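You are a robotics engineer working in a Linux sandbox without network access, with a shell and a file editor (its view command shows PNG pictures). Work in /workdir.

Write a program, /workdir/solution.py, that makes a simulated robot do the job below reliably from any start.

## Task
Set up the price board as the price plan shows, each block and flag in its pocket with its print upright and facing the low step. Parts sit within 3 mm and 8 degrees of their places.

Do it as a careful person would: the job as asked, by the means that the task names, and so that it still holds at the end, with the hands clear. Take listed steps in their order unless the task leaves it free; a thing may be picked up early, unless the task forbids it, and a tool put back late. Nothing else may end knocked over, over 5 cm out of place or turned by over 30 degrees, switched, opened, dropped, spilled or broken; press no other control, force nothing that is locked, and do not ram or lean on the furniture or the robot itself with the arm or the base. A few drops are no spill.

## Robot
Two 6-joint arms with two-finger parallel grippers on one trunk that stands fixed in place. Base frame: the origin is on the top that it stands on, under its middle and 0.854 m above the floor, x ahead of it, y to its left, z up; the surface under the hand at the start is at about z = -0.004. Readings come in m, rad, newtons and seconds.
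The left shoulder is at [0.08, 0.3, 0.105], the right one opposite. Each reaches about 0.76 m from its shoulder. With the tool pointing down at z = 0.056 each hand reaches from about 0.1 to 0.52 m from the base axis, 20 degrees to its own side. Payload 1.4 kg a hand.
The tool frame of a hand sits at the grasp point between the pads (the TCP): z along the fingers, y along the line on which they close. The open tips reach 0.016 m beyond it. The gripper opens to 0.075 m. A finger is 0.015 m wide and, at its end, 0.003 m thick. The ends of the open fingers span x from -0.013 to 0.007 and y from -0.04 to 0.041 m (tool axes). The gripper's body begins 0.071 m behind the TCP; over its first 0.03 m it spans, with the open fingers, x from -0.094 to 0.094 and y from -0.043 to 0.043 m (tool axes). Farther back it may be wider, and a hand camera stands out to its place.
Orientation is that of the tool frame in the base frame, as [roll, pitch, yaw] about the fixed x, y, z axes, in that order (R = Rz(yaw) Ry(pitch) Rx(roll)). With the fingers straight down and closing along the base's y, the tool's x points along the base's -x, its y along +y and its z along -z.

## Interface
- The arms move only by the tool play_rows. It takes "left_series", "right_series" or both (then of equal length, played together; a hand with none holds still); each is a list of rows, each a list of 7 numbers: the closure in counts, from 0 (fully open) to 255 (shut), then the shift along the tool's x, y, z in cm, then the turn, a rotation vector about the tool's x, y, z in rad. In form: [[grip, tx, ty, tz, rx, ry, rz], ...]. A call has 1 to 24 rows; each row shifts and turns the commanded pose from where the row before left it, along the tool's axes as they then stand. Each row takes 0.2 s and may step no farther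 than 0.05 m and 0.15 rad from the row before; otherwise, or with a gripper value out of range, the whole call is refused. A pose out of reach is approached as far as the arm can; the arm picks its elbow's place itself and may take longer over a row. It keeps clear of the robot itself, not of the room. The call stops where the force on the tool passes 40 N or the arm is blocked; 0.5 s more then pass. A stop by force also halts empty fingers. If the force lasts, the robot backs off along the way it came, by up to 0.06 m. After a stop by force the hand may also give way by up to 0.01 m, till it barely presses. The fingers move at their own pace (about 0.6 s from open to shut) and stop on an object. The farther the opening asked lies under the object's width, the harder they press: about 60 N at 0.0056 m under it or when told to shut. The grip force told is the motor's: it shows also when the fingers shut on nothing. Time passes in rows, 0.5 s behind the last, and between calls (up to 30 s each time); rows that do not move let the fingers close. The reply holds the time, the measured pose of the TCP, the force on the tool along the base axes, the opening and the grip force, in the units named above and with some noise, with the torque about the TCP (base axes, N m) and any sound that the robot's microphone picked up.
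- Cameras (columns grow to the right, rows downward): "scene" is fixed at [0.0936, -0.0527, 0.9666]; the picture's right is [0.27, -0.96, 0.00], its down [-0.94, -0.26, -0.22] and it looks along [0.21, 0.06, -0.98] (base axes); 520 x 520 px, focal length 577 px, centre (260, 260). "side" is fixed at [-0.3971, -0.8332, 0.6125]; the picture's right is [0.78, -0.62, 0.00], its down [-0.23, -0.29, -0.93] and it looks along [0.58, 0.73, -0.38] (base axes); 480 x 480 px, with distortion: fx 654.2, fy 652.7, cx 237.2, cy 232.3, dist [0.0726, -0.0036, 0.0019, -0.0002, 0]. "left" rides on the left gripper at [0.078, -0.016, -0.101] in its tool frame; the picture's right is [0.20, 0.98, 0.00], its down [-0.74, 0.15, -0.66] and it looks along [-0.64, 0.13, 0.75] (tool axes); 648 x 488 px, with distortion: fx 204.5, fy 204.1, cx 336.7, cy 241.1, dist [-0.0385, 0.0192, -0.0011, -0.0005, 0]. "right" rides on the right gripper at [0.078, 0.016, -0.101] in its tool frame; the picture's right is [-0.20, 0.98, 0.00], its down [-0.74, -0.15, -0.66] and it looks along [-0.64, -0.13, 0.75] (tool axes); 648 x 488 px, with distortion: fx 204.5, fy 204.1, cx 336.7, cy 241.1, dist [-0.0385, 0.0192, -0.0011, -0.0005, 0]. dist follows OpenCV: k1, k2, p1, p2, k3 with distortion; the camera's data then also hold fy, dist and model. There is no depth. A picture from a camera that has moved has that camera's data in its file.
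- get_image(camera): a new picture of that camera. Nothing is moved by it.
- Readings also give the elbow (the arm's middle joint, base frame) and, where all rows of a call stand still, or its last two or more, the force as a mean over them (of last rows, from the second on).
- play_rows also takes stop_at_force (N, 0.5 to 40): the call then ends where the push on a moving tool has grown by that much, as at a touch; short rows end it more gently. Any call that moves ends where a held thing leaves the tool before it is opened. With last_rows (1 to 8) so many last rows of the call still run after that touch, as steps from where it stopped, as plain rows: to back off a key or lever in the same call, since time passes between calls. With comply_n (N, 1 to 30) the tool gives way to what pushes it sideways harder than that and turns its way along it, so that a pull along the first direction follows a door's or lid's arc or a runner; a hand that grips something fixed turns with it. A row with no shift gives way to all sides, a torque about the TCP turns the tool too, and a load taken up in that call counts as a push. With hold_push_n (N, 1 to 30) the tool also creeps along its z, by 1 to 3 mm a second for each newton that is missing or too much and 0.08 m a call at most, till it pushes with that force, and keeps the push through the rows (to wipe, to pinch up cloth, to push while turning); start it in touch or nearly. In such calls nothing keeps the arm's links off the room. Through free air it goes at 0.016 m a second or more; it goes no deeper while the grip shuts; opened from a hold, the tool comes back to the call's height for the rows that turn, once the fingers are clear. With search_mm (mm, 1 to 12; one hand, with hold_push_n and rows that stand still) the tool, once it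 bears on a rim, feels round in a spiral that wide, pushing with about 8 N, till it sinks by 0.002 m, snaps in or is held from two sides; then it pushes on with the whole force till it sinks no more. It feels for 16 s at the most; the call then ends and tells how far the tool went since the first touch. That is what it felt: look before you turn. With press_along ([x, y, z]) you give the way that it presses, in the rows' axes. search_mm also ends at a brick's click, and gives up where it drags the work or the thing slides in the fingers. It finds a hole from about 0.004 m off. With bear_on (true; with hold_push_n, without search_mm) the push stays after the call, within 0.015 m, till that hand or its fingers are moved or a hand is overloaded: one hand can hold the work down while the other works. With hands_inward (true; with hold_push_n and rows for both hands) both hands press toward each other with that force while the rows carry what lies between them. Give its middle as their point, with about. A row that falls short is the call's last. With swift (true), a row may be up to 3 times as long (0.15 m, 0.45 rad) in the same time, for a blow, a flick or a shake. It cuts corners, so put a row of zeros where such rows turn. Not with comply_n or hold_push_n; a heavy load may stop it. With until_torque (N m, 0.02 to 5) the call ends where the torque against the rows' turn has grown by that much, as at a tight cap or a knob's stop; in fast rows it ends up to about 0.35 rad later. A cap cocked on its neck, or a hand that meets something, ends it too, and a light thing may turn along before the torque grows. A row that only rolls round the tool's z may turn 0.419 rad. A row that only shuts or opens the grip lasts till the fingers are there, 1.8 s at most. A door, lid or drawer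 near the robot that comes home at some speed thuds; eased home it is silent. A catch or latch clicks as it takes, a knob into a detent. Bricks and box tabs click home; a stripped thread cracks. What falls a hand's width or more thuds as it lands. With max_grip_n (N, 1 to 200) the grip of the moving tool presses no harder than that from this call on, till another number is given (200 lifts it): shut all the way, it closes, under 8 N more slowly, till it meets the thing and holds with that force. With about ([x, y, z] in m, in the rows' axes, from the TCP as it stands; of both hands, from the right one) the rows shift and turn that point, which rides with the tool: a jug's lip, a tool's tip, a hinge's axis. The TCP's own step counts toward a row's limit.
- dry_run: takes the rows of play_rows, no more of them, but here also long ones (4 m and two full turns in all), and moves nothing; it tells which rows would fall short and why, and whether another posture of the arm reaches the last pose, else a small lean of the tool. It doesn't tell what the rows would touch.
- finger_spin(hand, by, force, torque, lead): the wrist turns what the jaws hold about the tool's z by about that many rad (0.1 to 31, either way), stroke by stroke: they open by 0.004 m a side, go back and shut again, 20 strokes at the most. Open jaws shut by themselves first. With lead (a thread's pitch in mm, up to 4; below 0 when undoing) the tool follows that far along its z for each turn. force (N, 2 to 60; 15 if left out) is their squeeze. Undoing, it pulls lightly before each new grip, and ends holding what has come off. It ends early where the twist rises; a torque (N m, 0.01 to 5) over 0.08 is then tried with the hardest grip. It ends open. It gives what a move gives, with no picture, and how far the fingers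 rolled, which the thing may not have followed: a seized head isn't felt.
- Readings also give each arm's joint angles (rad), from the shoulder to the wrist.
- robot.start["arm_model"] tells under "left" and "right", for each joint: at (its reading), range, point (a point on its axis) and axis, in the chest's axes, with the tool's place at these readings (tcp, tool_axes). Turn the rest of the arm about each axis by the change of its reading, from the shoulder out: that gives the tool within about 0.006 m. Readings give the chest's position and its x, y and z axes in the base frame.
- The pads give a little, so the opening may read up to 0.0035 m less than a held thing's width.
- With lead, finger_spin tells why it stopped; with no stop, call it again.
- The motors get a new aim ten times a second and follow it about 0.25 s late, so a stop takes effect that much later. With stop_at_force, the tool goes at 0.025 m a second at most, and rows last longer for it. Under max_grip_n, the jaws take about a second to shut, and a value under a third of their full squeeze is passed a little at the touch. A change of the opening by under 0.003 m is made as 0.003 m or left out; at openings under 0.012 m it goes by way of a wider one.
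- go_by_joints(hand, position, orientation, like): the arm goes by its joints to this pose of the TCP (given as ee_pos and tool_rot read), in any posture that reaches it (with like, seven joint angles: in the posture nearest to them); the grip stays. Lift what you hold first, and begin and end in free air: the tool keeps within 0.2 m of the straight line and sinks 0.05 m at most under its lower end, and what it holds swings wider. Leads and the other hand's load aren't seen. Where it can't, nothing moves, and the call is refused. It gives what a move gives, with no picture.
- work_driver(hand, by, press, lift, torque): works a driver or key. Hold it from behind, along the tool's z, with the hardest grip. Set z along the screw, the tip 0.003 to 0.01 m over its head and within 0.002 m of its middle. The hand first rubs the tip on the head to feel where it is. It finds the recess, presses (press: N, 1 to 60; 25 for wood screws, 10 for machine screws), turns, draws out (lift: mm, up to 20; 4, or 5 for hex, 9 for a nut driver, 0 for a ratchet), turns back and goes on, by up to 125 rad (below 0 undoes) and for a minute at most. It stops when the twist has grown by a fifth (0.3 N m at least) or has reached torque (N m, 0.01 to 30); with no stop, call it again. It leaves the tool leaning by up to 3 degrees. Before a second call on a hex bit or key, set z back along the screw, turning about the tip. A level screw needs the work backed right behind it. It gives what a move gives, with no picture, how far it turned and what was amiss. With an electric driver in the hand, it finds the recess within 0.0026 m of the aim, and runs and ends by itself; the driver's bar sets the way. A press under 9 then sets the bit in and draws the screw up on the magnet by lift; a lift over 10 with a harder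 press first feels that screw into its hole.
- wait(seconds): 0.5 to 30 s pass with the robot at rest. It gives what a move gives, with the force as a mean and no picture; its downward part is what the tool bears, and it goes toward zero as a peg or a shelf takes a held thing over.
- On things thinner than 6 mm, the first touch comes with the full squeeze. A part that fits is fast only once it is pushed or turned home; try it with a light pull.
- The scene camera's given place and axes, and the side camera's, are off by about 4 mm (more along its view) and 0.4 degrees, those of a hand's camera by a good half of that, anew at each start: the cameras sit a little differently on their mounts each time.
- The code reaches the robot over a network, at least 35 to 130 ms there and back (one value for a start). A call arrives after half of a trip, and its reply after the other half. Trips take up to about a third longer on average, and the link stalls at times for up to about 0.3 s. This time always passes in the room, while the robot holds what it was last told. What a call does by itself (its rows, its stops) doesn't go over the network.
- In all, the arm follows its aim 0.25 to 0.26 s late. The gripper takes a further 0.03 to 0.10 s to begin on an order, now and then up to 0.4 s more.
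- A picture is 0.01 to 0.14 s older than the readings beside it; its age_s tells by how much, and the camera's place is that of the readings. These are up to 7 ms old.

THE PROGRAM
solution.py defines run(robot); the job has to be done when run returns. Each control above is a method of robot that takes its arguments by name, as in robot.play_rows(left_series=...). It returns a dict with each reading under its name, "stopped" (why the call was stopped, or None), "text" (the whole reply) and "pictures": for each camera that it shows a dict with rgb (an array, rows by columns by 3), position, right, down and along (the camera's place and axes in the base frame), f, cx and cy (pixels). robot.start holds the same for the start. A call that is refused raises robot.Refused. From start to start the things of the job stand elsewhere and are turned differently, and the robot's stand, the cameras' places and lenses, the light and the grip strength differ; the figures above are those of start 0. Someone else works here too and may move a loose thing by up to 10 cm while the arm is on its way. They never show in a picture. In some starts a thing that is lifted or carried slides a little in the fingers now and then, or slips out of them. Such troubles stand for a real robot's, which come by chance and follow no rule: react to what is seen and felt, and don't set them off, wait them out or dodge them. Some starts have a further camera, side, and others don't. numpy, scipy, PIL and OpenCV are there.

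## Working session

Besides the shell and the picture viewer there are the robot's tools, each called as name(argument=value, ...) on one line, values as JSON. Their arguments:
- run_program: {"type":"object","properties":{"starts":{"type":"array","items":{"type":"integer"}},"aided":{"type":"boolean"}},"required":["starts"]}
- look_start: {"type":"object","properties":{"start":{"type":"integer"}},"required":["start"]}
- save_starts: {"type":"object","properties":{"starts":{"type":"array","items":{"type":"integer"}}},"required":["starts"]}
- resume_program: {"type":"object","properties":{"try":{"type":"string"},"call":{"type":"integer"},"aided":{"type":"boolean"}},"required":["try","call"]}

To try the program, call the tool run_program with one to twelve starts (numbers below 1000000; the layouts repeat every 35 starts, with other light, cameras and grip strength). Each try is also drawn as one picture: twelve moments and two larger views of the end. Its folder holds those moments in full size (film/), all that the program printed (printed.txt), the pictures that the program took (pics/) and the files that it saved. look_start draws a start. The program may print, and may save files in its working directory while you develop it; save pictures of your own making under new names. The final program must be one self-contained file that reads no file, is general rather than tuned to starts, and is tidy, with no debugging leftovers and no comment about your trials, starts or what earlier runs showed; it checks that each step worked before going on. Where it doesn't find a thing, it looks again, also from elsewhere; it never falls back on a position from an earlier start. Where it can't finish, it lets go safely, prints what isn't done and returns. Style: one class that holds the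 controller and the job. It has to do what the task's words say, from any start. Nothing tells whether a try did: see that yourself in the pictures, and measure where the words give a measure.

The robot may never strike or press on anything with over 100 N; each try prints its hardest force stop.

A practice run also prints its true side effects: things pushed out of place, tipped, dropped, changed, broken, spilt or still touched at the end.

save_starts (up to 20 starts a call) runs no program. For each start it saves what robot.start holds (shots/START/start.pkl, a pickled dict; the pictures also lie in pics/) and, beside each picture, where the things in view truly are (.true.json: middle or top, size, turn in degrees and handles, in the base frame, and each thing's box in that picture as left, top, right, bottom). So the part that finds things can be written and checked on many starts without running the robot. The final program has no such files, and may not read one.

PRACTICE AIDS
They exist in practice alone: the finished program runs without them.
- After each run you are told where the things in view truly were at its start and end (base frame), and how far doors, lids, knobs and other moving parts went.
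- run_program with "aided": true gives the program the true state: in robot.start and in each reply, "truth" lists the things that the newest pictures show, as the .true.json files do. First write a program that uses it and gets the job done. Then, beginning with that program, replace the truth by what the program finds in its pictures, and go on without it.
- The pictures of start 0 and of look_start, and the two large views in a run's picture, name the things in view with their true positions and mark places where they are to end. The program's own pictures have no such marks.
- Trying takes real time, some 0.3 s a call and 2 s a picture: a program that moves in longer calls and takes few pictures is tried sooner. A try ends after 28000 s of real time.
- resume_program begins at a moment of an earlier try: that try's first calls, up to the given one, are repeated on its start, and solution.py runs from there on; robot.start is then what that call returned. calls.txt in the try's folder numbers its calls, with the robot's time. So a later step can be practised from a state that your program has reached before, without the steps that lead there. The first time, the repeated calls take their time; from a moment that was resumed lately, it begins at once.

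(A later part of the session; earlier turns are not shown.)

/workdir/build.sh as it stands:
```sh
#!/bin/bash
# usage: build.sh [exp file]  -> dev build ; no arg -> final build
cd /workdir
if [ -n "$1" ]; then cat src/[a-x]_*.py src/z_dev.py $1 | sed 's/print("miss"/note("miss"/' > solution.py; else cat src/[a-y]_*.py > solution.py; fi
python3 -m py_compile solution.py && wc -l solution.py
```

```bash
cd /workdir && cat src/e_move.py src/f_plan.py src/g_handle.py
```

```text
    # ---- Where a hand is and where it can be ----

    def motor_pose(self, hand):
        """The tool's pose in the base frame as the motors read it."""
        axes = Rotation.from_euler("xyz", self.reading[f"{hand.name}_tool_rot"]).as_matrix()
        return posed(axes, 1000 * np.array(self.reading[f"{hand.name}_ee_pos"]))

    def width(self, hand):
        return 1000 * self.reading[f"{hand.name}_gripper_width"]

    def learn_drift(self, hand, tool):
        """Fits the gap between read and true tool poses to all sightings, the newest exactly."""
        read = self.base @ self.motor_pose(hand)
        hand.sightings = [old for old in hand.sightings if np.any(np.greater(apart(old[0], read), (12, 5)))]
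        hand.sightings = hand.sightings[-80:] + [(read, change_between(read, tool))]
        poses, gaps = (np.array(column) for column in zip(*hand.sightings))
        terms, keys = drift_terms(poses)
        terms, local = terms.reshape(-1, 12), np.square([4, 4, 4, 1.2, 1.2, 1.2])
        noise = np.diag([0.03] * (len(poses) - 1) + [1e-4])
        weights = np.linalg.solve(terms @ terms.T + np.kron(nearness(keys, keys) + noise, np.diag(local)), gaps.ravel())
        hand.drift = Record(errors=weights @ terms, keys=keys, bumps=weights.reshape(-1, 6) * local)

    def drift(self, hand, poses):
        if hand.drift is None:
            return np.zeros((len(poses), 6))
        terms, keys = drift_terms(poses)
        return terms @ hand.drift.errors + nearness(keys, hand.drift.keys) @ hand.drift.bumps

    def tool(self, hand):
        """The tool's true pose."""
        read = (self.base @ self.motor_pose(hand))[None]
        return nudged(read, self.drift(hand, read))[0]

    def aims_for(self, hand, tools):
        """What the motors read when the tool truly has these poses."""
        rough = nudged(tools, -self.drift(hand, tools))
        return inv(self.base) @ nudged(tools, -self.drift(hand, rough))

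    def leeway(self, hand, tools):
        """How far, in degrees, the joints stay from their limits at each pose."""
        angles, _ = arm_angles(hand.arm, self.aims_for(hand, tools))
        return np.degrees(np.minimum(angles - hand.arm.limits[:, 0], hand.arm.limits[:, 1] - angles).min(1))

    def heading(self, hand, place):
        """The frame at a place whose x points away from the arm's foot."""
        x, y, _ = place - moved(self.base, hand.arm.foot)
        return frame(place, (0, 0, np.degrees(np.arctan2(y, x))))

    def eased(self, hand, tool):
        """The pose, leaned in or out as little as needed to be within reach."""
        leans = np.array(sorted(np.arange(-30, 61, 1.5), key=abs))
        turns = -np.outer(leans, self.heading(hand, tool[:3, 3])[:3, 1])
        tools = nudged(tool, np.c_[0 * turns, turns])
        return tools[np.minimum(self.leeway(hand, tools), 2).argmax()]

    def hanging(self, hand, place, roll=0):
        """The pose at a place with the fingers down and the camera toward the arm's foot."""
        return self.eased(hand, self.heading(hand, np.asarray(place, float))
                          @ frame(turn=(0, 180, 0)) @ frame(turn=(0, 0, roll)))

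    def clearance(self, hand, tools, opening, but=None):
        """The least distance of the hand and what it holds from anything, at each pose."""
        fingers = FINGER_POINTS + (0, opening / 2, 0)
        points = np.r_[fingers, fingers * (1, -1, 1)]
        if hand.part and hand.part is not but:
            points = np.r_[points, corners(hand.hold, hand.part.size), corners(hand.hold, hand.part.size * (0.3, 1, 1))]
        balls = np.r_[np.c_[points, np.zeros(len(points))], HAND_BALLS, [(88, -18 * hand.side, -112, 22)]]
        points = balls[:, :3] @ tools[:, :3, :3].transpose(0, 2, 1) + tools[:, None, :3, 3]
        _, axis = arm_angles(hand.arm, inv(self.base) @ tools)
        motor = tools[:, :3, 3] + tools[:, :3, :3] @ hand.arm.wrist + 65 * axis @ self.base[:3, :3].T
        points, radii = np.concatenate([points, motor[:, None]], 1), np.append(balls[:, 3], 42)

        lean = np.radians(PLAN_LEAN)
        room = (PLAN_FOOT - 6 - points[..., 1]) * np.cos(lean) + points[..., 2] * np.sin(lean)
        rim = np.abs((np.abs(points[..., :2]) - TRAY / 2).max(-1) + 2)
        room = np.minimum(room, np.hypot(np.maximum(rim - 2, 0), np.maximum(points[..., 2] - TRAY_RIM, 0)))
        room = np.minimum(room, points[..., 2] - TABLE * (np.abs(points[..., :2]) > TRAY / 2).any(-1))
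        boxes = self.step_boxes(self.board) + [(frame(middle), size) for middle, size in KEEP_OUT]
        for pose, size in boxes + [(part.pose, part.size) for part in self.standing(but)]:
            near = np.abs(points - pose[:3, 3]).max(-1) < norm(size) / 2 + radii + 25
            room[near] = np.minimum(room[near], distance_to_box(points[near], pose, size))
        return (room - radii).min(1)

    # ---- Moving ----

    def play(self, hand, aims, pace=30, **options):
        """Commands a hand through poses of the base frame; tells whether it ran to the end."""
        rows, closure = [], round(255 * (1 - hand.opening / FULL_OPENING))
        for aim, longest in zip(aims, np.broadcast_to(pace, len(aims))):
            start, change = hand.aim, change_between(hand.aim, aim)
            count = int(max(norm(change[:3]) / longest, norm(change[3:]) / 8)) + 1
            for share in np.arange(1, count + 1) / count:
                last, hand.aim = hand.aim, nudged(start, share * change)
                step = change_between(np.eye(4), inv(last) @ hand.aim)
                rows.append([closure] + (step[:3] / 10).tolist() + np.radians(step[3:]).tolist())
        hand.parked = False
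        for first in range(0, len(rows), 24):
            self.reading = self.robot.play_rows(**{f"{hand.name}_series": rows[first:first + 24]}, **options)
            if self.reading["stopped"] or "out of reach" in self.reading["text"]:
                hand.aim = self.motor_pose(hand)
                return False
        return True

    def move(self, hand, tools, pace=30):
        return self.play(hand, self.aims_for(hand, np.array(tools)), pace)

    def steer(self, hand, tools, pace=10):
        """Like move, but makes up for the lag with which the hand now trails its command."""
        lag = change_between(self.motor_pose(hand), hand.aim)
        return self.play(hand, nudged(self.aims_for(hand, np.array(tools)), np.clip(lag, -6, 6)), pace)

    def settle(self, hand, tool, tolerance):
        """Corrects the hand's pose until it is that near to this one."""
        for _ in range(4):
            distance, angle = apart(self.tool(hand), tool)
            if max(distance, angle) < tolerance or not self.steer(hand, [tool]):
                break

    def grip(self, hand, opening):
        hand.opening = min(opening, FULL_OPENING)
        self.play(hand, [hand.aim] * 2)

    def line(self, hand, start, end):
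        """Reachable poses along a straight line, the wrist turning the way that it can."""
        down = frame(turn=(0, 180, 0))
        first, last = (Rotation.from_matrix((inv(self.heading(hand, pose[:3, 3]) @ down) @ pose)[:3, :3])
                       .as_euler("YXZ") for pose in (start, end))
        count = int(max(apart(start, end)[0] / 28, np.degrees(norm(last - first)) / 7)) + 1
        return [self.eased(hand, self.heading(hand, start[:3, 3] + share * (end - start)[:3, 3]) @ down
                           @ posed(Rotation.from_euler("YXZ", first + share * (last - first)).as_matrix()))
                for share in np.arange(1, count + 1) / count]

    def travel(self, hand, end):
        """Takes the hand up, across above all things and down to a pose."""
        start = self.tool(hand)
        margin = 14 if len(hand.sightings) > 3 else 24
        for height in np.arange(max(start[2, 3], end[2, 3]), 400, 10):
            rise, fall = (raised(pose, height - pose[2, 3]) for pose in (start, end))
            across = [self.eased(hand, rise)] + self.line(hand, rise, fall)
            if height > 145 or self.clearance(hand, np.array(across), self.width(hand)).min() > margin:
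                break
        path = self.line(hand, start, rise) + across[1:] + self.line(hand, fall, end)
        arrived = self.move(hand, path)
        if arrived:
            hand.aim = nudged(hand.aim, 0.2 * change_between(hand.aim, self.motor_pose(hand)))
        return arrived

    def park(self, hand):
        if not hand.parked:
            hand.parked = self.travel(hand, self.hanging(hand, moved(self.base, REST * (1, hand.side, 1))))

    # ---- Choosing grasps ----

    def pose_costs(self, hand, tools, widths, part):
        """How awkward it is to set down or take up a part with the tool at each pose."""
        tilt = np.degrees(np.arccos(np.clip(-tools[:, 2, 2], -1, 1)))
        costs = np.full(len(tools), np.inf)
        for width in np.unique(widths.round()):
            some = np.flatnonzero((tilt < 56) & (np.abs(tools[:, 2, 1]) < 0.5) & (widths.round() == width))
            if len(some):
                leeway = np.minimum(self.leeway(hand, tools[some]), self.leeway(hand, raised(tools[some], 16)))
                some, leeway = some[leeway > 1], leeway[leeway > 1]
            if len(some):
                room = np.min([self.clearance(hand, raised(tools[some], height), width + 7, part)
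                               for height in (0, 12, 28)], 0)
                camera_height = tools[some, 2, :3] @ hand.mount[:3, 3]
                cost = ((tilt[some] / 40) ** 2 + (np.maximum(98 - camera_height, 0) / 28) ** 2
                        + np.exp(-(room - 2) / 3) + np.exp(-leeway / 5))
                costs[some] = np.where(room > 1, cost, np.inf)
        return costs

    def free_spots(self, part, count):
        """Places on the tray with the most room around them, well apart."""
        x, y = np.meshgrid(*(np.arange(-half, half, 10) for half in TRAY / 2))
        places = np.c_[x.ravel(), y.ravel(), 0 * x.ravel() + 5]
        boxes = self.step_boxes(self.board) + [(other.pose, other.size) for other in self.standing(part)]
        room = np.min([distance_to_box(places, *box) for box in boxes]
                      + [(TRAY / 2 - np.abs(places[:, :2])).min(1)], 0)
        reach = np.max([norm(places - moved(self.base, hand.arm.foot), axis=1) for hand in self.hands], 0)
        merit = np.where(room > norm(part.size) / 2 + 6, np.minimum(room, 60) - 0.1 * reach, -np.inf)
        spots = []
        while len(spots) < count and np.isfinite(merit.max()):
            spots.append(places[merit.argmax()])
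            merit[norm(places - spots[-1], axis=1) < 55] = -np.inf
        return spots

    def stopovers(self, part, turns, count):
        """Poses in which a part can be set down on the tray to be taken anew."""
        return [self.resting(posed(self.board[:3, :3], spot) @ turn, part.size)
                for spot in self.free_spots(part, count) for turn in turns]

    def plan_leg(self, part, goals):
        """The first of the moves that bring a part to one of the goals, or None."""
        grasps = GRASPS[part.kind]
        poses, costs = [], []
        for more in ([part.pose] + goals + self.stopovers(part, SPINS[[0, 1, -1]], 2),
                     self.stopovers(part, SPINS, 4), self.stopovers(part, TURNS, 4),
                     self.stopovers(part, SPINS[1] @ TURNS, 4)):
            poses += more
            costs += [np.concatenate([self.pose_costs(hand, pose @ grasps.tools, grasps.widths, part)
                                      + grasps.costs / 2 for hand in self.hands]) for pose in more]
            if np.isinf(costs[0]).all() or np.isinf(costs[1:1 + len(goals)]).all():
                return None
            legs = 2 + np.array([(row + costs).min(1) for row in costs])
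            total, before = shortest_path(legs, indices=0, return_predecessors=True)
            stop = 1 + total[1:1 + len(goals)].argmin()
            if np.isfinite(total[stop]):
                while before[stop] != 0:
                    stop = before[stop]
                hand, grasp = divmod((costs[0] + costs[stop]).argmin(), len(grasps.tools))
                return Record(part=part, hand=self.hands[hand], grasp=grasps.tools[grasp], end=poses[stop],
                              width=grasps.widths[grasp], last=stop <= len(goals), cost=total[1])
        return None

    # ---- Handling parts ----

    def holding(self, hand):
        """Tells whether the part is still in the fingers, and forgets it if it is not."""
        if hand.part and self.width(hand) < 6:
            self.forget(hand.part)
            hand.part = None
        return hand.part is not None

    def roomy_opening(self, hand, tool, width, part):
        """The opening that leaves the fingers the most room around a part."""
        tools = np.array([raised(tool, height) for height in (0, 12, 24)])
        return min(FULL_OPENING, width + max((8, 12, 16, 22), key=lambda extra: (
            extra / 6 + min(extra / 2, self.clearance(hand, tools, width + extra, part).min()))))

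    def pick(self, leg):
        """Takes the part up if it still is as the leg was planned; tells whether it is held."""
        hand, part, planned, label = leg.hand, leg.part, leg.part.pose, leg.part.label
        hand.opening = self.roomy_opening(hand, planned @ leg.grasp, leg.width, part)
        if not self.travel(hand, raised(planned @ leg.grasp, 34)):
            return False
        if not among(part, self.look(hand).found):
            self.forget(part)
            return False
        if part.label is not label or np.any(np.greater(apart(planned, part.pose), (6, 8))):
            return False
        goal = part.pose @ leg.grasp
        self.move(hand, [self.eased(hand, raised(goal, height)) for height in (28, 24, 14, 2)], 10)
        if apart(self.tool(hand), goal)[0] < 9:
            self.settle(hand, goal, 1.5)
            self.grip(hand, 0)
            if -4 < self.width(hand) - leg.width < 1.5:
                hand.part, hand.hold = part, inv(leg.grasp)
                hand.hold[[0, 2], 3] = (inv(self.tool(hand)) @ part.pose)[[0, 2], 3]
                return True
            self.grip(hand, max(leg.width, self.width(hand)) + 10)
        self.withdraw(hand)
        return False

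    def withdraw(self, hand):
        """Lifts the open hand off a part and looks at it."""
        tool = self.tool(hand)
        self.move(hand, [self.eased(hand, raised(tool, height)) for height in (12, 24, 40)], 12)
        return self.look(hand)

    def bring(self, hand, pose):
        """Carries the held part to a pose in free air; tells whether it got there."""
        self.move(hand, [self.eased(hand, raised(self.tool(hand), 16))], 8)
        arrived = self.holding(hand) and self.travel(hand, pose @ inv(hand.hold))
        if not self.holding(hand):
            self.grip(hand, FULL_OPENING)
        self.look(hand)
        return self.holding(hand) and arrived

    def laying_costs(self, hand, poses):
        """How awkward it is to bring the part into each pose, as it now lies in the fingers."""
        return self.pose_costs(hand, np.array(poses) @ inv(hand.hold), np.full(len(poses), self.width(hand)), hand.part)

    def release(self, hand):
        """Lets the part go, and keeps it in mind only if it is then seen to be there."""
        if self.holding(hand):
            part, hand.part = hand.part, None
            part.pose = self.tool(hand) @ hand.hold
            part.pose = self.settled(part)
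            self.grip(hand, self.width(hand) + 9)
            if not among(part, self.withdraw(hand).found):
                self.forget(part)

    def set_down(self, hand, pose=None):
        """Stands the held part on the tray in this pose or, failing that, wherever it can."""
        part = hand.part
        for _ in range(3):
            if pose is None:
                flat = levelled(posed((self.tool(hand) @ hand.hold)[:3, :3]))
                choices = self.stopovers(part, SPINS @ flat, 5)
                pose = choices[self.laying_costs(hand, choices).argmin()]
            if not self.bring(hand, raised(pose, 14)) and not self.holding(hand):
                return
            if np.isfinite(self.laying_costs(hand, [pose])[0]) and self.has_room(part, pose):
                break
            pose = None
        pose = self.resting(self.tool(hand) @ hand.hold, part.size) if pose is None else pose
        self.move(hand, [raised(pose, 4) @ inv(hand.hold)], 8)
        self.steer(hand, [raised(pose, -1) @ inv(hand.hold)], 3)
        self.release(hand)

    def has_room(self, part, pose):
        """Tells whether no other part is where this one would be."""
        points = moved(pose, LATTICE * part.size)
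        return all(distance_to_box(points, other.pose, other.size).min() > 2 for other in self.standing(part))

    def insert(self, hand, pocket):
        """Lowers the held part into its pocket, lining it up anew whenever it bears on the rim."""
        depth = POCKET_DEPTH[pocket.kind]

        def tool_at(height):
            return raised(self.seat(pocket), height) @ inv(hand.hold)

        def can_go_on():
            return (self.holding(hand) and self.has_room(hand.part, self.seat(pocket))
                    and np.isfinite(self.laying_costs(hand, [raised(self.seat(pocket), 2)])[0]))

        attempts = 6 if self.bring(hand, raised(self.seat(pocket), depth + 12)) else 0
        for attempt in range(attempts):
            if not can_go_on():
                break
            self.move(hand, [tool_at(depth + 7), tool_at(depth + 4)], 6)
            self.settle(hand, tool_at(depth + 3), 1.0)
            self.look(hand)
            if not can_go_on():
                break
            self.settle(hand, tool_at(depth + 1.5), 0.6)
            turns = np.radians(np.arange(0, 720, 45)) if attempt else []
            circles = [frame((2 * np.cos(turn), 2 * np.sin(turn), 0)) @ tool_at(depth - 1 - turn / 4) for turn in turns]
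            self.steer(hand, circles + [tool_at(-1)], 3)
            if not self.holding(hand):
                break
            self.look(hand)
            miss = change_between(self.seat(pocket), hand.part.pose)
            print("miss", miss.round(1))
            if miss[2] < depth - 4 and norm(miss[:2]) < 4:
                if miss[2] > 1:
                    self.steer(hand, [raised(self.tool(hand), -miss[2] - 1)], 3)
                self.release(hand)
                return
            self.move(hand, [raised(self.tool(hand), depth + 5 - miss[2])], 5)
        if self.holding(hand):
            self.set_down(hand)
```

```bash
cd /workdir && cat src/h_job.py src/y_run.py src/z_dev.py exp/full.py; cat tmp/lib.py tmp/v.py
```

```text
    # ---- Looking around ----

    def make_way(self, hand=None):
        """Parks all hands but this one."""
        for other in self.hands:
            if other is not hand:
                self.park(other)

    def views_of(self, points, count, margin=0):
        """Yields hand pictures from one place after another, each of the points seen least so far."""
        choices, weights = [], np.ones(len(points))
        blocking = self.solids(Record(solids=[]))
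        for hand in self.hands:
            own = self.hand_solids(hand, np.eye(4))
            tools = np.array([self.hanging(hand, (x, y, 115), roll) for x in range(-210, 211, 60)
                              for y in (-130, -70, -10, 50) for roll in (-90, -45, 0, 45, 90)])
            safe = (self.clearance(hand, tools, FULL_OPENING) > 24) & (tools[:, 2, 2] < -0.9)
            for tool in tools[safe & (self.leeway(hand, tools) > 1)]:
                camera = tool @ hand.mount
                seen = in_picture(hand.view, pixels(hand.view, points, camera), 15)
                seen &= ~hidden(points, camera[:3, 3], blocking + [planes @ inv(tool) for planes in own])
                worth = seen / np.sqrt(np.maximum(norm(points - camera[:3, 3], axis=1), 200))
                choices.append(Record(hand=hand, tool=tool, eye=camera[:3, 3], seen=seen, worth=worth))
        for _ in range(count):
            best = max(choices, key=lambda choice: (choice.worth @ weights) * (choice.seen @ weights))
            choices = [choice for choice in choices if norm(choice.eye - best.eye) > 50]
            weights[best.seen] *= 0.2
            self.make_way(best.hand)
            best.hand.opening = FULL_OPENING
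            self.travel(best.hand, best.tool)
            yield self.look(best.hand, margin)

    def overview(self, margin=0):
        self.make_way()
        view = self.picture("scene")
        view.pose = self.scene_camera
        self.survey(view, margin)

    def missing(self):
        """How many of the plan's tiles have no known part."""
        return sum(max(0, sum(pocket.label is label for pocket in self.pockets)
                       - sum(part.label is label for part in self.parts)) for label in self.labels)

    def search(self):
        """Looks for the missing parts on the tray and around it."""
        self.overview()
        if self.missing():
            self.overview(150)
        if self.missing():
            places = np.array([(x, y, 0) for x in range(-270, 271, 30) for y in range(-210, 151, 30)], float)
            places[:, 2] = [self.ground(place) + 20 for place in places]
            any(not self.missing() for _ in self.views_of(places, 6, 100))

    def examine(self, part):
        """Looks at a part from several sides until it is clear what it is and how it lies."""
        faces = moved(part.pose, np.r_[np.eye(3), -np.eye(3)] * (part.size / 2 + 0.1))
        any(part.certainty > 0.08 or not among(part, self.parts) for _ in self.views_of(faces, 4))
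        part.examined = True

    def inspect(self):
        """Looks the board over, reads each part anew and forgets any that isn't found."""
        unseen = self.parts
        for part in unseen:
            part.votes, part.certainty = part.votes / 2, 0
        for view in self.views_of(np.array([moved(part.pose, part.size * (0, -0.5, 0.51)) for part in unseen]), 4):
            unseen = [part for part in unseen if not among(part, view.found)]
            if not unseen:
                return
        for part in unseen:
            self.forget(part)

    # ---- The job ----

    def clear_view(self):
        """Lifts both hands and draws them back to where they hide nothing."""
        for hand in self.hands:
            lifted = raised(hand.aim, 30)
            rest = self.hanging(hand, REST * (1, hand.side, 1))
            hand.parked = self.play(hand, self.line(hand, hand.aim, lifted) + self.line(hand, lifted, rest))

    def prepare(self):
        """Finds the tray, the board, the plan and the parts; tells whether work can begin."""
        self.clear_view()
        for _ in range(3):
            view = self.picture("scene")
            if self.find_tray(view) and self.find_board(view) and self.read_plan(view):
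                break
        if self.board is None:
            return False
        if self.labels:
            self.survey(view)
        for hand in self.hands:
            self.make_way(hand)
            for roll in (0, 70 * hand.side):
                self.travel(hand, self.hanging(hand, (-130 * hand.side, 10, 120), roll))
                self.look(hand)
        if not self.labels:
            sheet = frame((0, PLAN_FOOT, 0), (90 - PLAN_LEAN, 0, 0))
            points = moved(sheet, [(x, up, 0) for x in range(-140, 141, 35) for up in range(10, 251, 40)])
            if not any(self.read_plan(view) for view in self.views_of(points, 8)):
                return False
            self.overview()
        return True

    def next_leg(self):
        """The next move toward the first open pocket that can be served, or None."""
        loose = self.loose_parts()
        for pocket in sorted(self.open_pockets(), key=lambda pocket: pocket.tries // 5):
            seat = self.seat(pocket)
            suitable = [part for part in loose if part.label is pocket.label and pocket.tries < 15]
            for part in sorted(suitable, key=lambda part: apart(part.pose, seat)[0]):
                leg = self.plan_leg(part, [seat])
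                if leg:
                    leg.pocket = pocket
                    return leg
        return None

    def carry_out(self, leg):
        leg.pocket.tries += 1
        self.make_way(leg.hand)
        if not self.pick(leg):
            return
        if leg.last:
            self.insert(leg.hand, leg.pocket)
        else:
            self.set_down(leg.hand, leg.end)

    def work(self):
        """Fills the pockets, and goes on until a look over the board finds nothing amiss."""
        given_up = 0
        for _ in range(4):
            while True:
                if self.missing() > given_up:
                    self.search()
                given_up = self.missing()
                leg = self.next_leg()
                if leg is None:
                    break
                if leg.part.certainty < 0.03 and not leg.part.examined:
                    self.examine(leg.part)
                else:
                    self.carry_out(leg)
            self.inspect()
            if not self.open_pockets():
                return
            given_up = 0

    def run(self):
        try:
            if self.prepare():
                self.work()
        finally:
            for hand in self.hands:
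                if self.holding(hand):
                    self.set_down(hand)
            if self.board is not None:
                self.make_way()
        self.report()

    def report(self):
        if not self.pockets:
            print("Not done: the board or the plan could not be found.")
        for pocket in self.open_pockets():
            print(f"Not done: the {pocket.kind} pocket at {pocket.x} mm on step {pocket.step + 1}.")


def run(robot):
    PriceBoardJob(robot).run()


import pickle, time, traceback, copy
SNAPS = {}
LOG = []
NOTES = open("notes.txt", "w")
np.set_printoptions(precision=1, suppress=True, linewidth=200)
def note(*a):
    print(len(LOG), *a, file=NOTES, flush=True)
class Tap:
    def __init__(s, robot):
        s.r, s.start, s.Refused = robot, robot.start, robot.Refused
    def __getattr__(s, name):
        def call(**kw):
            out = getattr(s.r, name)(**kw)
            LOG.append((name, kw, out))
            if out.get("stopped") or "out of reach" in out["text"] or any("sound" in k or "heard" in k for k in out):
                note("REPLY", out.get("stopped"), [(k, v) for k, v in out.items() if "reach" in k or "sound" in k or "heard" in k])
            return out
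        return call
def wrap(name, show):
    old = getattr(PriceBoardJob, name)
    def new(self, *a, **k):
        pre = show(self, None, True, *a, **k)
        out = old(self, *a, **k)
        show(self, out, pre if pre is not None else False, *a, **k)
        return out
    setattr(PriceBoardJob, name, new)
def pname(J, p):
    return dict((id(k.label), n) for k, n in zip(J.pockets, "BRS521959888sn")).get(id(p.label), "?")
def s_look(J, v, pre, hand, margin=0):
    if pre is True:
        SNAPS[len(LOG) + 1] = copy.deepcopy({k: v for k, v in J.__dict__.items() if k not in ("robot", "reading")}, {id(l): l for l in J.labels})
        return (J.tool(hand), hand.hold, J.board)
    note("look", hand.name[0], v.tool[:3, 3].round(), int(v.placed), "%.2f" % v.share, v.count, "inn", change_between(pre[0], v.tool),
         *(("hold %.2f" % v.hold_share, change_between(pre[1], hand.hold)) if hand.part else ()), "brd", change_between(pre[2], J.board)[[0, 1, 5]])
wrap("look", s_look)
wrap("forget", lambda J, o, pre, p: note("forget", pname(J, p), p.pose[:3, 3]) if pre is True else None)
def s_pick(J, o, pre, leg):
    if pre is True:
        g = leg.grasp
        note("PICK", pname(J, leg.part), leg.part.pose[:3, 3], "cert %.2f" % leg.part.certainty, leg.hand.name, "uvw"[np.abs(g[:3, 1]).argmax()], round(np.degrees(np.arccos(-g[2, 2]))), "to", leg.end[:3, 3], "t=%.0f" % J.reading["time_s"])
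    else:
        note("picked", o, "w %.1f" % J.width(leg.hand), leg.hand.hold[:3, 3] if o else "")
wrap("pick", s_pick)
def s_disc(J, o, pre, v, colour, margin=0):
    if pre is True: return (len(J.parts),)
    for p in J.parts[pre[0]:]:
        if len(LOG) > 5: note("NEW", pname(J, p), change_between(np.eye(4), p.pose), "share %.2f cert %.2f" % (p.share, p.certainty))
wrap("discover", s_disc)
for _n in ("search", "examine", "inspect", "set_down", "overview"):
    wrap(_n, lambda J, o, pre, *a, _n=_n: note(_n.upper(), "ASIDE" if _n == "set_down" and len(a) == 1 else "") if pre is True else None)
def s_ins(J, o, pre, hand, pk):
    if pre is True: return (hand.part,)
    note("SEATED", J.sits_in(pre[0], pk) and among(pre[0], J.parts), change_between(J.seat(pk), pre[0].pose))
wrap("insert", s_ins)
wrap("read_plan", lambda J, o, pre, v: note("PLAN", o, len(J.labels)) if pre is not True else None)
def run(robot):
    tap = Tap(robot)
    t0 = time.time()
    try:
        main(tap)
    except Exception:
        traceback.print_exc(file=NOTES); print(traceback.format_exc()[-600:])
    note("END real %.0f cpu %.0f" % (time.time() - t0, time.process_time()))
    for _, _, out in LOG:
        for p in out.get("pictures", {}).values():
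            p["rgb"] = cv2.imencode(".png", p["rgb"])[1]
    pickle.dump((robot.start, LOG, SNAPS), open("log.pkl", "wb"))
def main(robot):
    J = PriceBoardJob(robot)
    J.run()
    note("OPEN", len(J.open_pockets()), "parts", len(J.parts))
    J.picture("scene")
import sys,glob,pickle,time
sys.path.insert(0,'/workdir/tmp')
open('/workdir/tmp/sol.py','w').write(''.join(open(f).read() for f in sorted(glob.glob('/workdir/src/[a-y]_*.py'))))
from sol import *
import sol, geo
from mont import mont
np.set_printoptions(precision=2,suppress=True,linewidth=200)
def overlay(J,v,extra=None,k=1):
    im=np.clip(v.rgb,0,255).astype(np.uint8)[...,::-1].copy()
    im=cv2.resize(im,None,fx=k,fy=k,interpolation=cv2.INTER_CUBIC)
    e,s=J.landmarks(v,v.pose,2) if extra is None else extra
    f=find_edges(v,v.pose,e,s,2)
    if f is None: return im
    P=pixels(v,f.points); m=((P-f.spots)*f.normal).sum(1)
    for p,w,d in zip(P,f.weight,m):
        c=(0,0,255) if w==0 else (0,255,0) if abs(d)<0.5 else (0,255,255) if d>0 else (255,255,0)
        x,y=((p+.5)*k).astype(int); im[y:y+2,x:x+2]=c
    return im
import copy
_cache={}
def runlog(run):
    if run not in _cache: _cache[run]=pickle.load(open(glob.glob(f'/workdir/runs/{run}/log.pkl')[0],'rb'))
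    return _cache[run]
def pic(run,n):
    name,kw,out=runlog(run)[1][n-1]; p=dict(out['pictures'][kw['camera']]); p['rgb']=cv2.imdecode(p['rgb'],1); return p
def snap(run,n):
    st,L,S=runlog(run)
    J=PriceBoardJob.__new__(PriceBoardJob); J.__dict__.update(copy.deepcopy(S[n]))
    J.reading=[o for nm,_,o in L[:n] if nm!='get_image'][-1]
    cam=L[n-1][1]['camera']
    J.robot=Record(get_image=lambda camera:{'pictures':{camera:pic(run,n)}})
    return J,J.hands[cam=='right']
def draw(J,v,k=1):
    im=overlay(J,v,None,k)
    for h in J.hands:
        if h.part:
            for p,*_ in box_edges(h.part.pose,h.part.size,v.pose[:3,3],'any','other',1.5,True):
                x,y=((pixels(v,p)+.5)*k).astype(int); im[y:y+1,x:x+1]=(255,0,255)
    return im
from lib import *
ims=[]
crop='-c' in sys.argv
for a in sys.argv[1:]:
    if a[0]=='-': continue
    run,idx=a.split(':')
    for n in map(int,idx.split(',')):
        J,h=snap(run,n); g=J.tool(h); v=J.look(h)
        print(run,n,v.placed,'%.2f'%v.share,v.count,change_between(g,v.tool),getattr(v,'hold_share',''))
        im=draw(J,v,2)[250:650,440:870] if crop else draw(J,v)[:400]
        ims.append(cv2.putText(im.copy(),str(n),(5,20),0,.6,(0,255,255),2))
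import os
if os.path.exists('m0.png'): os.remove('m0.png')
mont(ims,'m0.png',3 if crop else 2,1)
```

View /workdir/start0/pics/000_scene.png

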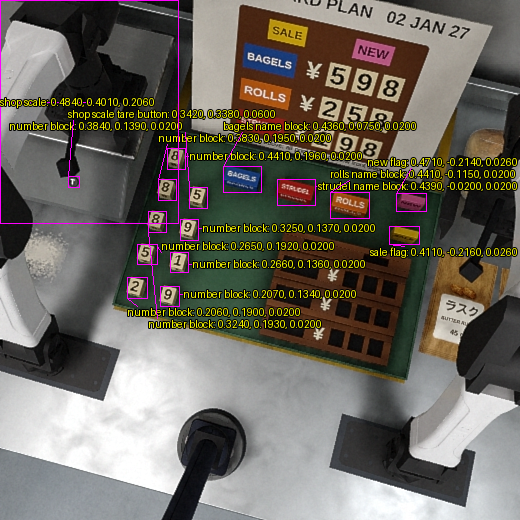

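```bash
cd /workdir && ./build.sh exp/full.py
```

```text
1485 solution.py
```

run_program(starts=[0,4])

```text
start 0: the program ran to its end; ended at 1084 s after 608 calls; force stops 0; side effects: none; picture: runs/007_start0/film.png
truly, at the start (base frame, m): strudel name block middle [0.439, -0.02, 0.02], turned -89.0 degrees; number block middle [0.266, 0.136, 0.02], turned -89.0 degrees; number block middle [0.325, 0.137, 0.02], turned -89.0 degrees; number block middle [0.441, 0.196, 0.02], turned -89.0 degrees; rolls name block middle [0.441, -0.115, 0.02], turned -89.0 degrees; number block middle [0.206, 0.19, 0.02], turned -89.0 degrees; number block middle [0.265, 0.192, 0.02], turned -89.0 degrees; number block middle [0.383, 0.195, 0.02], turned -89.0 degrees; bagels name block middle [0.436, 0.075, 0.02], turned -89.0 degrees; number block middle [0.384, 0.139, 0.02], turned -89.0 degrees; number block middle [0.207, 0.134, 0.02], turned -89.0 degrees; number block middle [0.324, 0.193, 0.02], turned -89.0 degrees; sale flag middle [0.411, -0.216, 0.026], turned -89.0 degrees; new flag middle [0.471, -0.214, 0.026], turned -89.0 degrees; shop scale tare button middle [0.342, 0.338, 0.06], slid to -0.0 (shut 0.0, open 0.002); shop scale middle [0.484, 0.401, 0.206], turned -89.0 degrees
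truly, at the end (base frame, m): strudel name block middle [0.212, -0.064, 0.03], turned -90.0 degrees; number block middle [0.214, -0.149, 0.03], turned -88.0 degrees; number block middle [0.311, -0.179, 0.046], turned -88.0 degrees; number block middle [0.442, 0.196, 0.02], turned -89.0 degrees; rolls name block middle [0.26, -0.064, 0.038], turned -89.0 degrees; number block middle [0.262, -0.148, 0.038], turned -89.0 degrees; number block middle [0.263, -0.179, 0.038], turned -88.0 degrees; number block middle [0.263, -0.212, 0.038], turned -88.0 degrees; bagels name block middle [0.307, -0.062, 0.046], turned -88.0 degrees; number block middle [0.31, -0.146, 0.046], turned -88.0 degrees; number block middle [0.214, -0.181, 0.03], turned -89.0 degrees; number block middle [0.312, -0.211, 0.046], turned -89.0 degrees; sale flag middle [0.347, -0.078, 0.056], turned -88.0 degrees; new flag middle [0.351, -0.178, 0.056], turned -89.0 degrees; shop scale tare button middle [0.342, 0.338, 0.06], slid to -0.0 (shut 0.0, open 0.002); rusk pouch middle [0.321, -0.338, 0.007], turned -91.0 degrees
truly, parts that move: shop scale tare button slides from 0 (shut) to 2 (open) mm: -0 at the start, -0 to -0 on the way, -0 at the end
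Not done: the number pocket at 82 mm on step 1.

start 4: the program ran to its end; ended at 54 s after 33 calls; force stops 0; side effects: none; picture: runs/007_start4/film.png
truly, at the start (base frame, m): strudel name block middle [0.479, 0.071, 0.022], turned -81.0 degrees; number block middle [0.288, 0.204, 0.022], turned -81.0 degrees; number block middle [0.347, 0.213, 0.022], turned -81.0 degrees; number block middle [0.455, 0.286, 0.022], turned -81.0 degrees; rolls name block middle [0.493, -0.023, 0.022], turned -81.0 degrees; number block middle [0.222, 0.251, 0.022], turned -81.0 degrees; number block middle [0.28, 0.26, 0.022], turned -81.0 degrees; number block middle [0.397, 0.277, 0.022], turned -81.0 degrees; bagels name block middle [0.465, 0.165, 0.022], turned -81.0 degrees; number block middle [0.405, 0.222, 0.022], turned -81.0 degrees; number block middle [0.23, 0.195, 0.022], turned -81.0 degrees; number block middle [0.338, 0.268, 0.022], turned -81.0 degrees; sale flag middle [0.477, -0.126, 0.028], turned -81.0 degrees; new flag middle [0.536, -0.117, 0.028], turned -81.0 degrees; rusk pouch middle [0.403, -0.259, 0.009], turned -83.0 degrees; rusk pouch middle [0.42, -0.372, 0.009], turned -78.0 degrees
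truly, at the end (base frame, m): strudel name block middle [0.479, 0.071, 0.022], turned -81.0 degrees; number block middle [0.288, 0.204, 0.022], turned -81.0 degrees; number block middle [0.347, 0.213, 0.022], turned -81.0 degrees; number block middle [0.455, 0.286, 0.022], turned -81.0 degrees; rolls name block middle [0.493, -0.023, 0.022], turned -81.0 degrees; number block middle [0.222, 0.251, 0.022], turned -81.0 degrees; number block middle [0.28, 0.26, 0.022], turned -81.0 degrees; number block middle [0.397, 0.277, 0.022], turned -81.0 degrees; bagels name block middle [0.465, 0.165, 0.022], turned -81.0 degrees; number block middle [0.405, 0.222, 0.022], turned -81.0 degrees; number block middle [0.23, 0.195, 0.022], turned -81.0 degrees; number block middle [0.338, 0.268, 0.022], turned -81.0 degrees; sale flag middle [0.477, -0.126, 0.028], turned -81.0 degrees; new flag middle [0.536, -0.117, 0.028], turned -81.0 degrees; shop scale tare button middle [0.338, 0.414, 0.062], slid to -0.0 (shut 0.0, open 0.002); rusk pouch middle [0.42, -0.372, 0.009], turned -78.0 degrees
truly, parts that move: shop scale tare button slides from 0 (shut) to 2 (open) mm: -0 at the start, -0 to -0 on the way, -0 at the end
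Not done: the board or the plan could not be found.
```

```bash
cd /workdir; grep -v " look " runs/007_start0/notes.txt | cut -c1-170; echo; cut -c1-150 runs/007_start4/notes.txt
```

```text
3 PLAN True 10
14 PICK B [-96.6  99.4  13. ] cert 0.79 left v 5 to [ 38.3 -33.9  39. ] t=36
19 picked True w 25.0 [ 0.5  0.  19.2]
30 miss [ 0.4  1.9  4.   0.4 -1.1 -0. ]
34 SEATED True [ 0.1 -0.7 -0.  -0.   0.   0.5]
36 PICK R [94.9 98.8 13. ] cert 0.89 right v 0 to [ 38.1 -81.8  31. ] t=70
42 picked True w 25.0 [-0.6 -0.  17.1]
53 miss [-0.1  0.  -0.3 -0.2 -0.2  0. ]
56 SEATED True [ 0.7  0.  -0.  -0.  -0.  -0. ]
56 PICK S [-0.4 99.6 13. ] cert 0.93 right v 5 to [  38.  -129.6   23. ] t=96
60 picked True w 25.2 [-0.8 -0.  15.3]
74 miss [-2.3  0.5  2.4  0.1  0.8  0.2]
78 SEATED True [-0.3 -0.1 -0.  -0.  -0.  -1. ]
80 PICK 5 [-162.1   48.6   13. ] cert 0.74 left u 0 to [ -70. -105.   13.] t=129
82 forget 5 [-162.1   48.6   13. ]
82 NEW 5 [-94.7  -2.1  13.    0.   -0.   -0.1] share 0.94 cert 0.26
82 forget 5 [-162.1   48.6   13. ]
82 picked False w 43.9 
83 PICK 5 [-94.7  -2.1  13. ] cert 0.26 right u 5 to [122.4 -34.   39. ] t=138
87 picked True w 21.0 [-0.2 -0.  15.6]
98 miss [-0.4  0.6  1.7  0.1  0.3 -0.1]
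102 SEATED True [-0.7 -0.2  0.  -0.   0.  -0.7]
103 PICK 2 [-218.  -128.9   13. ] cert 0.40 left u 20 to [122.2 -82.   31. ] t=167
108 REPLY None [('left hand out of reach, approached as far as the arm can', "row 1 (row 1: the arm would meet the robot's body; short by 0.006 m and 0.0 rad)")]
109 picked True w 21.0 [-2.3  0.  22.2]
118 miss [ 0.3  8.3  1.4  5.4 -0.5  0.1]
125 miss [ 0.1  1.4  6.3  0.1 -0.1  0. ]
135 miss [ 1.3 -0.7  6.7  0.3 -0.6  0.3]
142 miss [ 0.7  0.8  6.5  0.1 -0.7  0.1]
151 miss [ 1.3  0.3  6.5  0.3 -0.9 -0.3]
160 miss [ 0.8 -0.2  6.4  0.2 -0.5 -0.3]
161 SET_DOWN ASIDE
170 SEATED False [-191.1  -22.9  -18.    -0.     0.  -135.2]
171 PICK 2 [ -68.9 -104.8   13. ] cert 0.78 right v 0 to [122.2 -81.9  31. ] t=269
176 picked True w 25.0 [ 0.3 -0.  15.8]
189 miss [-0.4  0.5  0.1  0.1  0.4  0.2]
192 SEATED True [ 0.6  0.5 -0.  -0.   0.  -0.2]
193 PICK 1 [-162.2  -69.7   13. ] cert 0.76 left u 5 to [ 121.6 -129.6   23. ] t=304
198 picked True w 21.0 [-0.8 -0.  14.8]
209 miss [-0.9  1.   0.   0.2  0.   0.1]
212 SEATED True [-0.6  0.2  0.  -0.   0.  -0.3]
213 PICK 9 [-161.3  -12.1   13. ] cert 0.60 right v 15 to [154.1 -33.8  39. ] t=334
221 picked True w 25.0 [ 0.7 -0.  17.6]
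234 miss [-0.1  0.  -0.2  0.3 -1.4  0. ]
237 SEATED True [ 0.2  0.1 -0.  -0.   0.   0.4]
238 PICK 5 [-218.3  -70.1   13. ] cert 0.99 left v 0 to [ -70. -105.   13.] t=371
243 picked True w 25.2 [-0.1  0.  12.4]
243 SET_DOWN 
252 PICK 5 [ -69.4 -105.1   13. ] cert 0.99 right v 0 to [153.9 -81.7  31. ] t=396
258 picked True w 25.0 [-0.  -0.  14.4]
270 miss [-1.5  0.4  2.5  0.5  0.2  0.1]
274 SEATED True [-0.7  0.3 -0.  -0.   0.  -0.2]
274 PICK 9 [-164.3 -127.6    9.2] cert 0.71 right v 5 to [ 153.7 -129.7   23. ] t=426
279 picked True w 25.0 [ 0.9 -0.  17.4]
291 miss [-1.1  0.9  5.2  0.3 -1.1  0.3]
300 miss [-0.5  1.1  4.2  0.5 -0.1  0.3]
306 miss [-0.9 -0.3  0.2  0.1  0.1  0.2]
309 SEATED True [ 0.5 -0.7 -0.  -0.   0.  -0.5]
309 PICK 1 [ 117.5 -128.4   23. ] cert 0.76 right v 0 to [ 121.7 -129.2   23. ] t=472
314 picked True w 25.2 [-0.6 -0.  15.7]
326 miss [-2.6  1.1 -1.8  0.1  0.7  0. ]
329 SEATED True [ 0.5  0.4 -0.  -0.   0.   0.6]
330 PICK 8 [-217.9  -10.8   13. ] cert 0.73 left v 0 to [ -70. -105.   13.] t=499
336 picked True w 25.0 [-0.9  0.  11.7]
336 SET_DOWN 
345 PICK 8 [ -70.4 -106.2   13. ] cert 0.73 right v 0 to [186.5 -33.8  39. ] t=525
354 picked True w 25.0 [ 0.8 -0.  17.7]
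364 miss [-0.2  0.6  0.9  0.4 -0.4 -0.1]
367 SEATED True [ 0.4  0.5 -0.  -0.   0.   0.3]
367 PICK 5 [119.9 -33.7  40.8] cert 0.92 right v 5 to [122.4 -33.2  39. ] t=555
372 picked True w 25.0 [-0.3 -0.  15.6]
383 miss [-0.3  0.3  1.  -0.3 -0.7  0. ]
387 SEATED True [ 0.2  0.5 -0.  -0.   0.   0.7]
388 PICK 8 [-216.7   49.    13. ] cert 0.68 left v 0 to [ -70. -105.   13.] t=582
394 picked True w 25.0 [-0.   0.  12.2]
394 SET_DOWN 
403 PICK 8 [ -70.  -106.5   13. ] cert 0.68 right v 0 to [185.9 -81.8  31. ] t=608
410 picked True w 25.0 [ 0.2 -0.  14.5]
419 miss [-0.5 -0.5 -0.9  0.1 -0.2  0.2]
422 SEATED True [ 0.4 -0.7 -0.  -0.   0.   0.4]
423 PICK 8 [-218.2  107.7   13. ] cert 0.61 left v 0 to [ -70. -105.   13.] t=641
426 forget 8 [-218.2  107.7   13. ]
426 picked False w 47.9 
426 SEARCH 
426 OVERVIEW 
429 NEW 8 [-218.9  107.3   13.    -0.    -0.    -0.5] share 0.97 cert 0.07
429 PICK 8 [-218.9  107.3   13. ] cert 0.07 left v 0 to [ -70. -105.   13.] t=655
432 forget 8 [-218.9  107.3   13. ]
432 picked False w 47.9 
432 SEARCH 
432 OVERVIEW 
435 NEW 8 [-218.9  107.3   13.    -0.    -0.    -0.5] share 0.97 cert 0.07
435 PICK 8 [-218.9  107.3   13. ] cert 0.07 left v 0 to [ -70. -105.   13.] t=670
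438 forget 8 [-218.9  107.3   13. ]
438 picked False w 47.9 
438 SEARCH 
438 OVERVIEW 
441 NEW 8 [-218.9  107.3   13.    -0.    -0.    -0.4] share 0.97 cert 0.07
441 PICK 8 [-218.9  107.3   13. ] cert 0.07 left v 0 to [ -70. -105.   13.] t=685
444 forget 8 [-218.9  107.3   13. ]
444 picked False w 47.9 
444 SEARCH 
444 OVERVIEW 
447 NEW 8 [-218.9  107.3   13.    -0.    -0.    -0.5] share 0.97 cert 0.07
447 PICK 8 [-218.9  107.3   13. ] cert 0.07 left v 0 to [ -70. -105.   13.] t=700
450 forget 8 [-218.9  107.3   13. ]
450 picked False w 47.9 
450 SEARCH 
450 OVERVIEW 
453 NEW 8 [-218.9  107.3   13.    -0.    -0.    -0.5] share 0.96 cert 0.07
453 PICK s [195.   66.4  19. ] cert 0.63 right v 0 to [54.6  7.3 49. ] t=715
459 picked True w 11.1 [-0.7 -0.  18.8]
469 miss [-1.  -0.3  2.2  0.2  0.8  0.2]
473 SEATED True [ 0.3 -0.9  0.  -0.   0.   0.1]
473 PICK n [195.7 126.7  19. ] cert 0.62 right v 0 to [154.5   6.4  49. ] t=742
479 picked True w 11.1 [ 0.  -0.  19.2]
486 miss [-0.8 -0.1  1.5  0.5  0.5  0. ]
490 SEATED True [-0.5  0.2 -0.  -0.   0.   0. ]
491 PICK 8 [-218.9  107.3   13. ] cert 0.07 left v 0 to [ -70. -105.   13.] t=770
494 forget 8 [-218.9  107.3   13. ]
494 picked False w 47.9 
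494 SEARCH 
494 OVERVIEW 
497 NEW 8 [-218.9  107.3   13.    -0.    -0.    -0.5] share 0.97 cert 0.07
497 PICK 8 [-218.9  107.3   13. ] cert 0.07 left v 0 to [ -70. -105.   13.] t=784
500 forget 8 [-218.9  107.3   13. ]
500 picked False w 47.9 
500 SEARCH 
500 OVERVIEW 
503 NEW 8 [-218.9  107.3   13.    -0.    -0.    -0.6] share 0.96 cert 0.07
503 PICK 8 [-218.9  107.3   13. ] cert 0.07 left v 0 to [ -70. -105.   13.] t=799
506 forget 8 [-218.9  107.3   13. ]
506 picked False w 47.9 
506 SEARCH 
506 OVERVIEW 
509 NEW 8 [-218.9  107.3   13.    -0.    -0.    -0.4] share 0.97 cert 0.07
509 PICK 8 [-218.9  107.3   13. ] cert 0.07 left v 0 to [ -70. -105.   13.] t=814
512 forget 8 [-218.9  107.3   13. ]
512 picked False w 47.9 
512 SEARCH 
512 OVERVIEW 
515 NEW 8 [-218.9  107.3   13.    -0.    -0.    -0.5] share 0.97 cert 0.07
515 PICK 8 [-218.9  107.3   13. ] cert 0.07 left v 0 to [ -70. -105.   13.] t=829
518 forget 8 [-218.9  107.3   13. ]
518 picked False w 47.9 
518 SEARCH 
518 OVERVIEW 
521 NEW 8 [-218.9  107.3   13.    -0.    -0.    -0.4] share 0.97 cert 0.07
521 PICK 8 [-218.9  107.3   13. ] cert 0.07 left v 0 to [ -70. -105.   13.] t=844
524 forget 8 [-218.9  107.3   13. ]
524 picked False w 47.9 
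524 SEARCH 
524 OVERVIEW 
527 NEW 8 [-218.9  107.3   13.    -0.    -0.    -0.4] share 0.97 cert 0.07
527 PICK 8 [-218.9  107.3   13. ] cert 0.07 left v 0 to [ -70. -105.   13.] t=859
530 forget 8 [-218.9  107.3   13. ]
530 picked False w 47.9 
530 SEARCH 
530 OVERVIEW 
533 NEW 8 [-218.9  107.3   13.    -0.    -0.    -0.5] share 0.97 cert 0.07
533 PICK 8 [-218.9  107.3   13. ] cert 0.07 left v 0 to [ -70. -105.   13.] t=874
536 forget 8 [-218.9  107.3   13. ]
536 picked False w 47.9 
536 SEARCH 
536 OVERVIEW 
539 NEW 8 [-218.9  107.3   13.    -0.    -0.    -0.4] share 0.97 cert 0.07
539 PICK 8 [-218.9  107.3   13. ] cert 0.07 left v 0 to [ -70. -105.   13.] t=889
542 forget 8 [-218.9  107.3   13. ]
542 picked False w 47.9 
542 SEARCH 
542 OVERVIEW 
545 NEW 8 [-218.9  107.3   13.    -0.    -0.    -0.5] share 0.97 cert 0.07
545 PICK 8 [-218.9  107.3   13. ] cert 0.07 left v 0 to [ -70. -105.   13.] t=904
548 forget 8 [-218.9  107.3   13. ]
548 picked False w 47.9 
548 SEARCH 
548 OVERVIEW 
551 NEW 8 [-218.9  107.3   13.    -0.    -0.    -0.4] share 0.97 cert 0.07
551 INSPECT 
561 forget 8 [-218.9  107.3   13. ]
561 SEARCH 
561 OVERVIEW 
563 NEW 8 [-218.9  107.3   13.    -0.    -0.    -0.6] share 0.98 cert 0.07
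563 INSPECT 
575 forget 8 [-218.9  107.3   13. ]
575 SEARCH 
575 OVERVIEW 
578 NEW 8 [-218.9  107.3   13.    -0.    -0.    -0.4] share 0.97 cert 0.07
578 INSPECT 
590 forget 8 [-218.9  107.3   13. ]
590 SEARCH 
590 OVERVIEW 
593 NEW 8 [-218.9  107.3   13.    -0.    -0.    -0.4] share 0.97 cert 0.07
593 INSPECT 
605 forget 8 [-218.9  107.3   13. ]
607 OPEN 1 parts 13
608 END real 1255 cpu 98

3 PLAN False 0
4 PLAN False 0
5 PLAN False 0
7 look l [-120.   12.  117.] 1 0.86 466 inn [11.3  0.6 -3.6 -0.3 -0.7 -3.7] brd [ 0. -0. -0.]
9 look l [-126.   17.  118.] 1 0.97 173 inn [ 5.3  6.9 -0.3  0.3 -0.9 -0.1] brd [-0.  -0.3  0. ]
12 look r [142.   8. 118.] 1 0.90 334 inn [12.3 -1.7 -4.1  0.5  0.4 -0.8] brd [-0.  0.  0.]
14 look r [134.   3. 117.] 1 0.88 495 inn [ 3.  -7.5 -1.4 -0.  -0.5 -0.2] brd [-0.  0.  0.]
16 look r [ 93.  48. 117.] 1 0.97 385 inn [ 2.  -0.4 -0.6 -0.1 -0.1  0. ] brd [-0.  0. -0.]
16 PLAN False 0
18 look r [ 87.  49. 117.] 1 0.85 336 inn [-1.5 -1.1  0.  -0.  -0.3  0.3] brd [ 0. -0. -0.]
18 PLAN False 0
20 look r [-30.  50. 114.] 1 0.71 150 inn [ 1.1 -0.1 -4.1  0.  -0.8  0.1] brd [0. 0. 0.]
20 PLAN False 0
22 look r [ 29.  50. 110.] 1 0.86 248 inn [ 0.4  0.2 -0.1  0.   0.1 -0.1] brd [-0. -0. -0.]
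22 PLAN False 0
24 look r [-149. -129.  114.] 1 0.49 94 inn [ 1.4  1.5 -2.6  0.2 -0.5 -0.1] brd [0. 0. 0.]
24 PLAN False 0
26 look r [-29. -10. 116.] 1 0.83 207 inn [ 1.2  0.3  0.1  0.3  0.4 -0. ] brd [0. 0. 0.]
26 PLAN False 0
28 look r [-90. -70. 110.] 1 0.78 214 inn [-0.4 -0.4 -2.   0.1  0.  -0. ] brd [0. 0. 0.]
28 PLAN False 0
30 look r [149.  49. 116.] 1 0.91 439 inn [-0.8 -0.7 -0.4 -0.   0.4  0.2] brd [-0.1  0.   0.1]
30 PLAN False 0
32 OPEN 0 parts 0
33 END real 55 cpu 5
```

View /workdir/runs/007_start0/film.png

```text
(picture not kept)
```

```bash
cd /workdir && grep -E "^(42[3-9]|43[0-2]|55[1-9]|56[0-1]) " runs/007_start0/notes.txt | cut -c1-170; cd tmp && python3 v.py 007_start0:426,390 007_start4:16,20,22,26
```

```text
423 PICK 8 [-218.2  107.7   13. ] cert 0.61 left v 0 to [ -70. -105.   13.] t=641
426 look l [-212.  109.   64.] 1 0.81 62 inn [ 5.6 -0.6  2.5  0.7  0.8 -1.2] brd [0. 0. 0.]
426 forget 8 [-218.2  107.7   13. ]
426 picked False w 47.9 
426 SEARCH 
426 OVERVIEW 
429 NEW 8 [-218.9  107.3   13.    -0.    -0.    -0.5] share 0.97 cert 0.07
429 PICK 8 [-218.9  107.3   13. ] cert 0.07 left v 0 to [ -70. -105.   13.] t=655
432 look l [-219.  107.   63.] 0 0.40 54 inn [ 0.  0.  0.  0.  0. -0.] brd [0. 0. 0.]
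432 forget 8 [-218.9  107.3   13. ]
432 picked False w 47.9 
432 SEARCH 
432 OVERVIEW 
551 NEW 8 [-218.9  107.3   13.    -0.    -0.    -0.4] share 0.97 cert 0.07
551 INSPECT 
553 look l [ 29. -68. 116.] 1 0.64 648 inn [-0.   1.5  0.4  0.3 -0.1 -0. ] brd [-0.1 -0.   0. ]
556 look r [ 91. -68. 116.] 1 0.66 580 inn [ 1.3  0.8  0.6 -0.1 -0.2 -0.3] brd [-0.  0.  0.]
558 look r [ 92. -69. 114.] 1 0.68 644 inn [ 0.9 -0.1 -0.3 -0.3 -0.7 -0.1] brd [0.  0.1 0. ]
561 look r [209. -70. 115.] 1 0.61 688 inn [-0.6 -0.   0.3 -0.3  0.1 -0. ] brd [ 0. -0. -0.]
561 forget 8 [-218.9  107.3   13. ]
561 SEARCH 
561 OVERVIEW 
007_start0 426 True 0.81 62 [ 5.56 -0.59  2.45  0.67  0.82 -1.18] Traceback (most recent call last):
  File "/workdir/tmp/v.py", line 8, in <module>
    J,h=snap(run,n); g=J.tool(h); v=J.look(h)
        ~~~~^^^^^^^
  File "/workdir/tmp/lib.py", line 28, in snap
    J=PriceBoardJob.__new__(PriceBoardJob); J.__dict__.update(copy.deepcopy(S[n]))
                                                                            ~^^^
KeyError: 390
```

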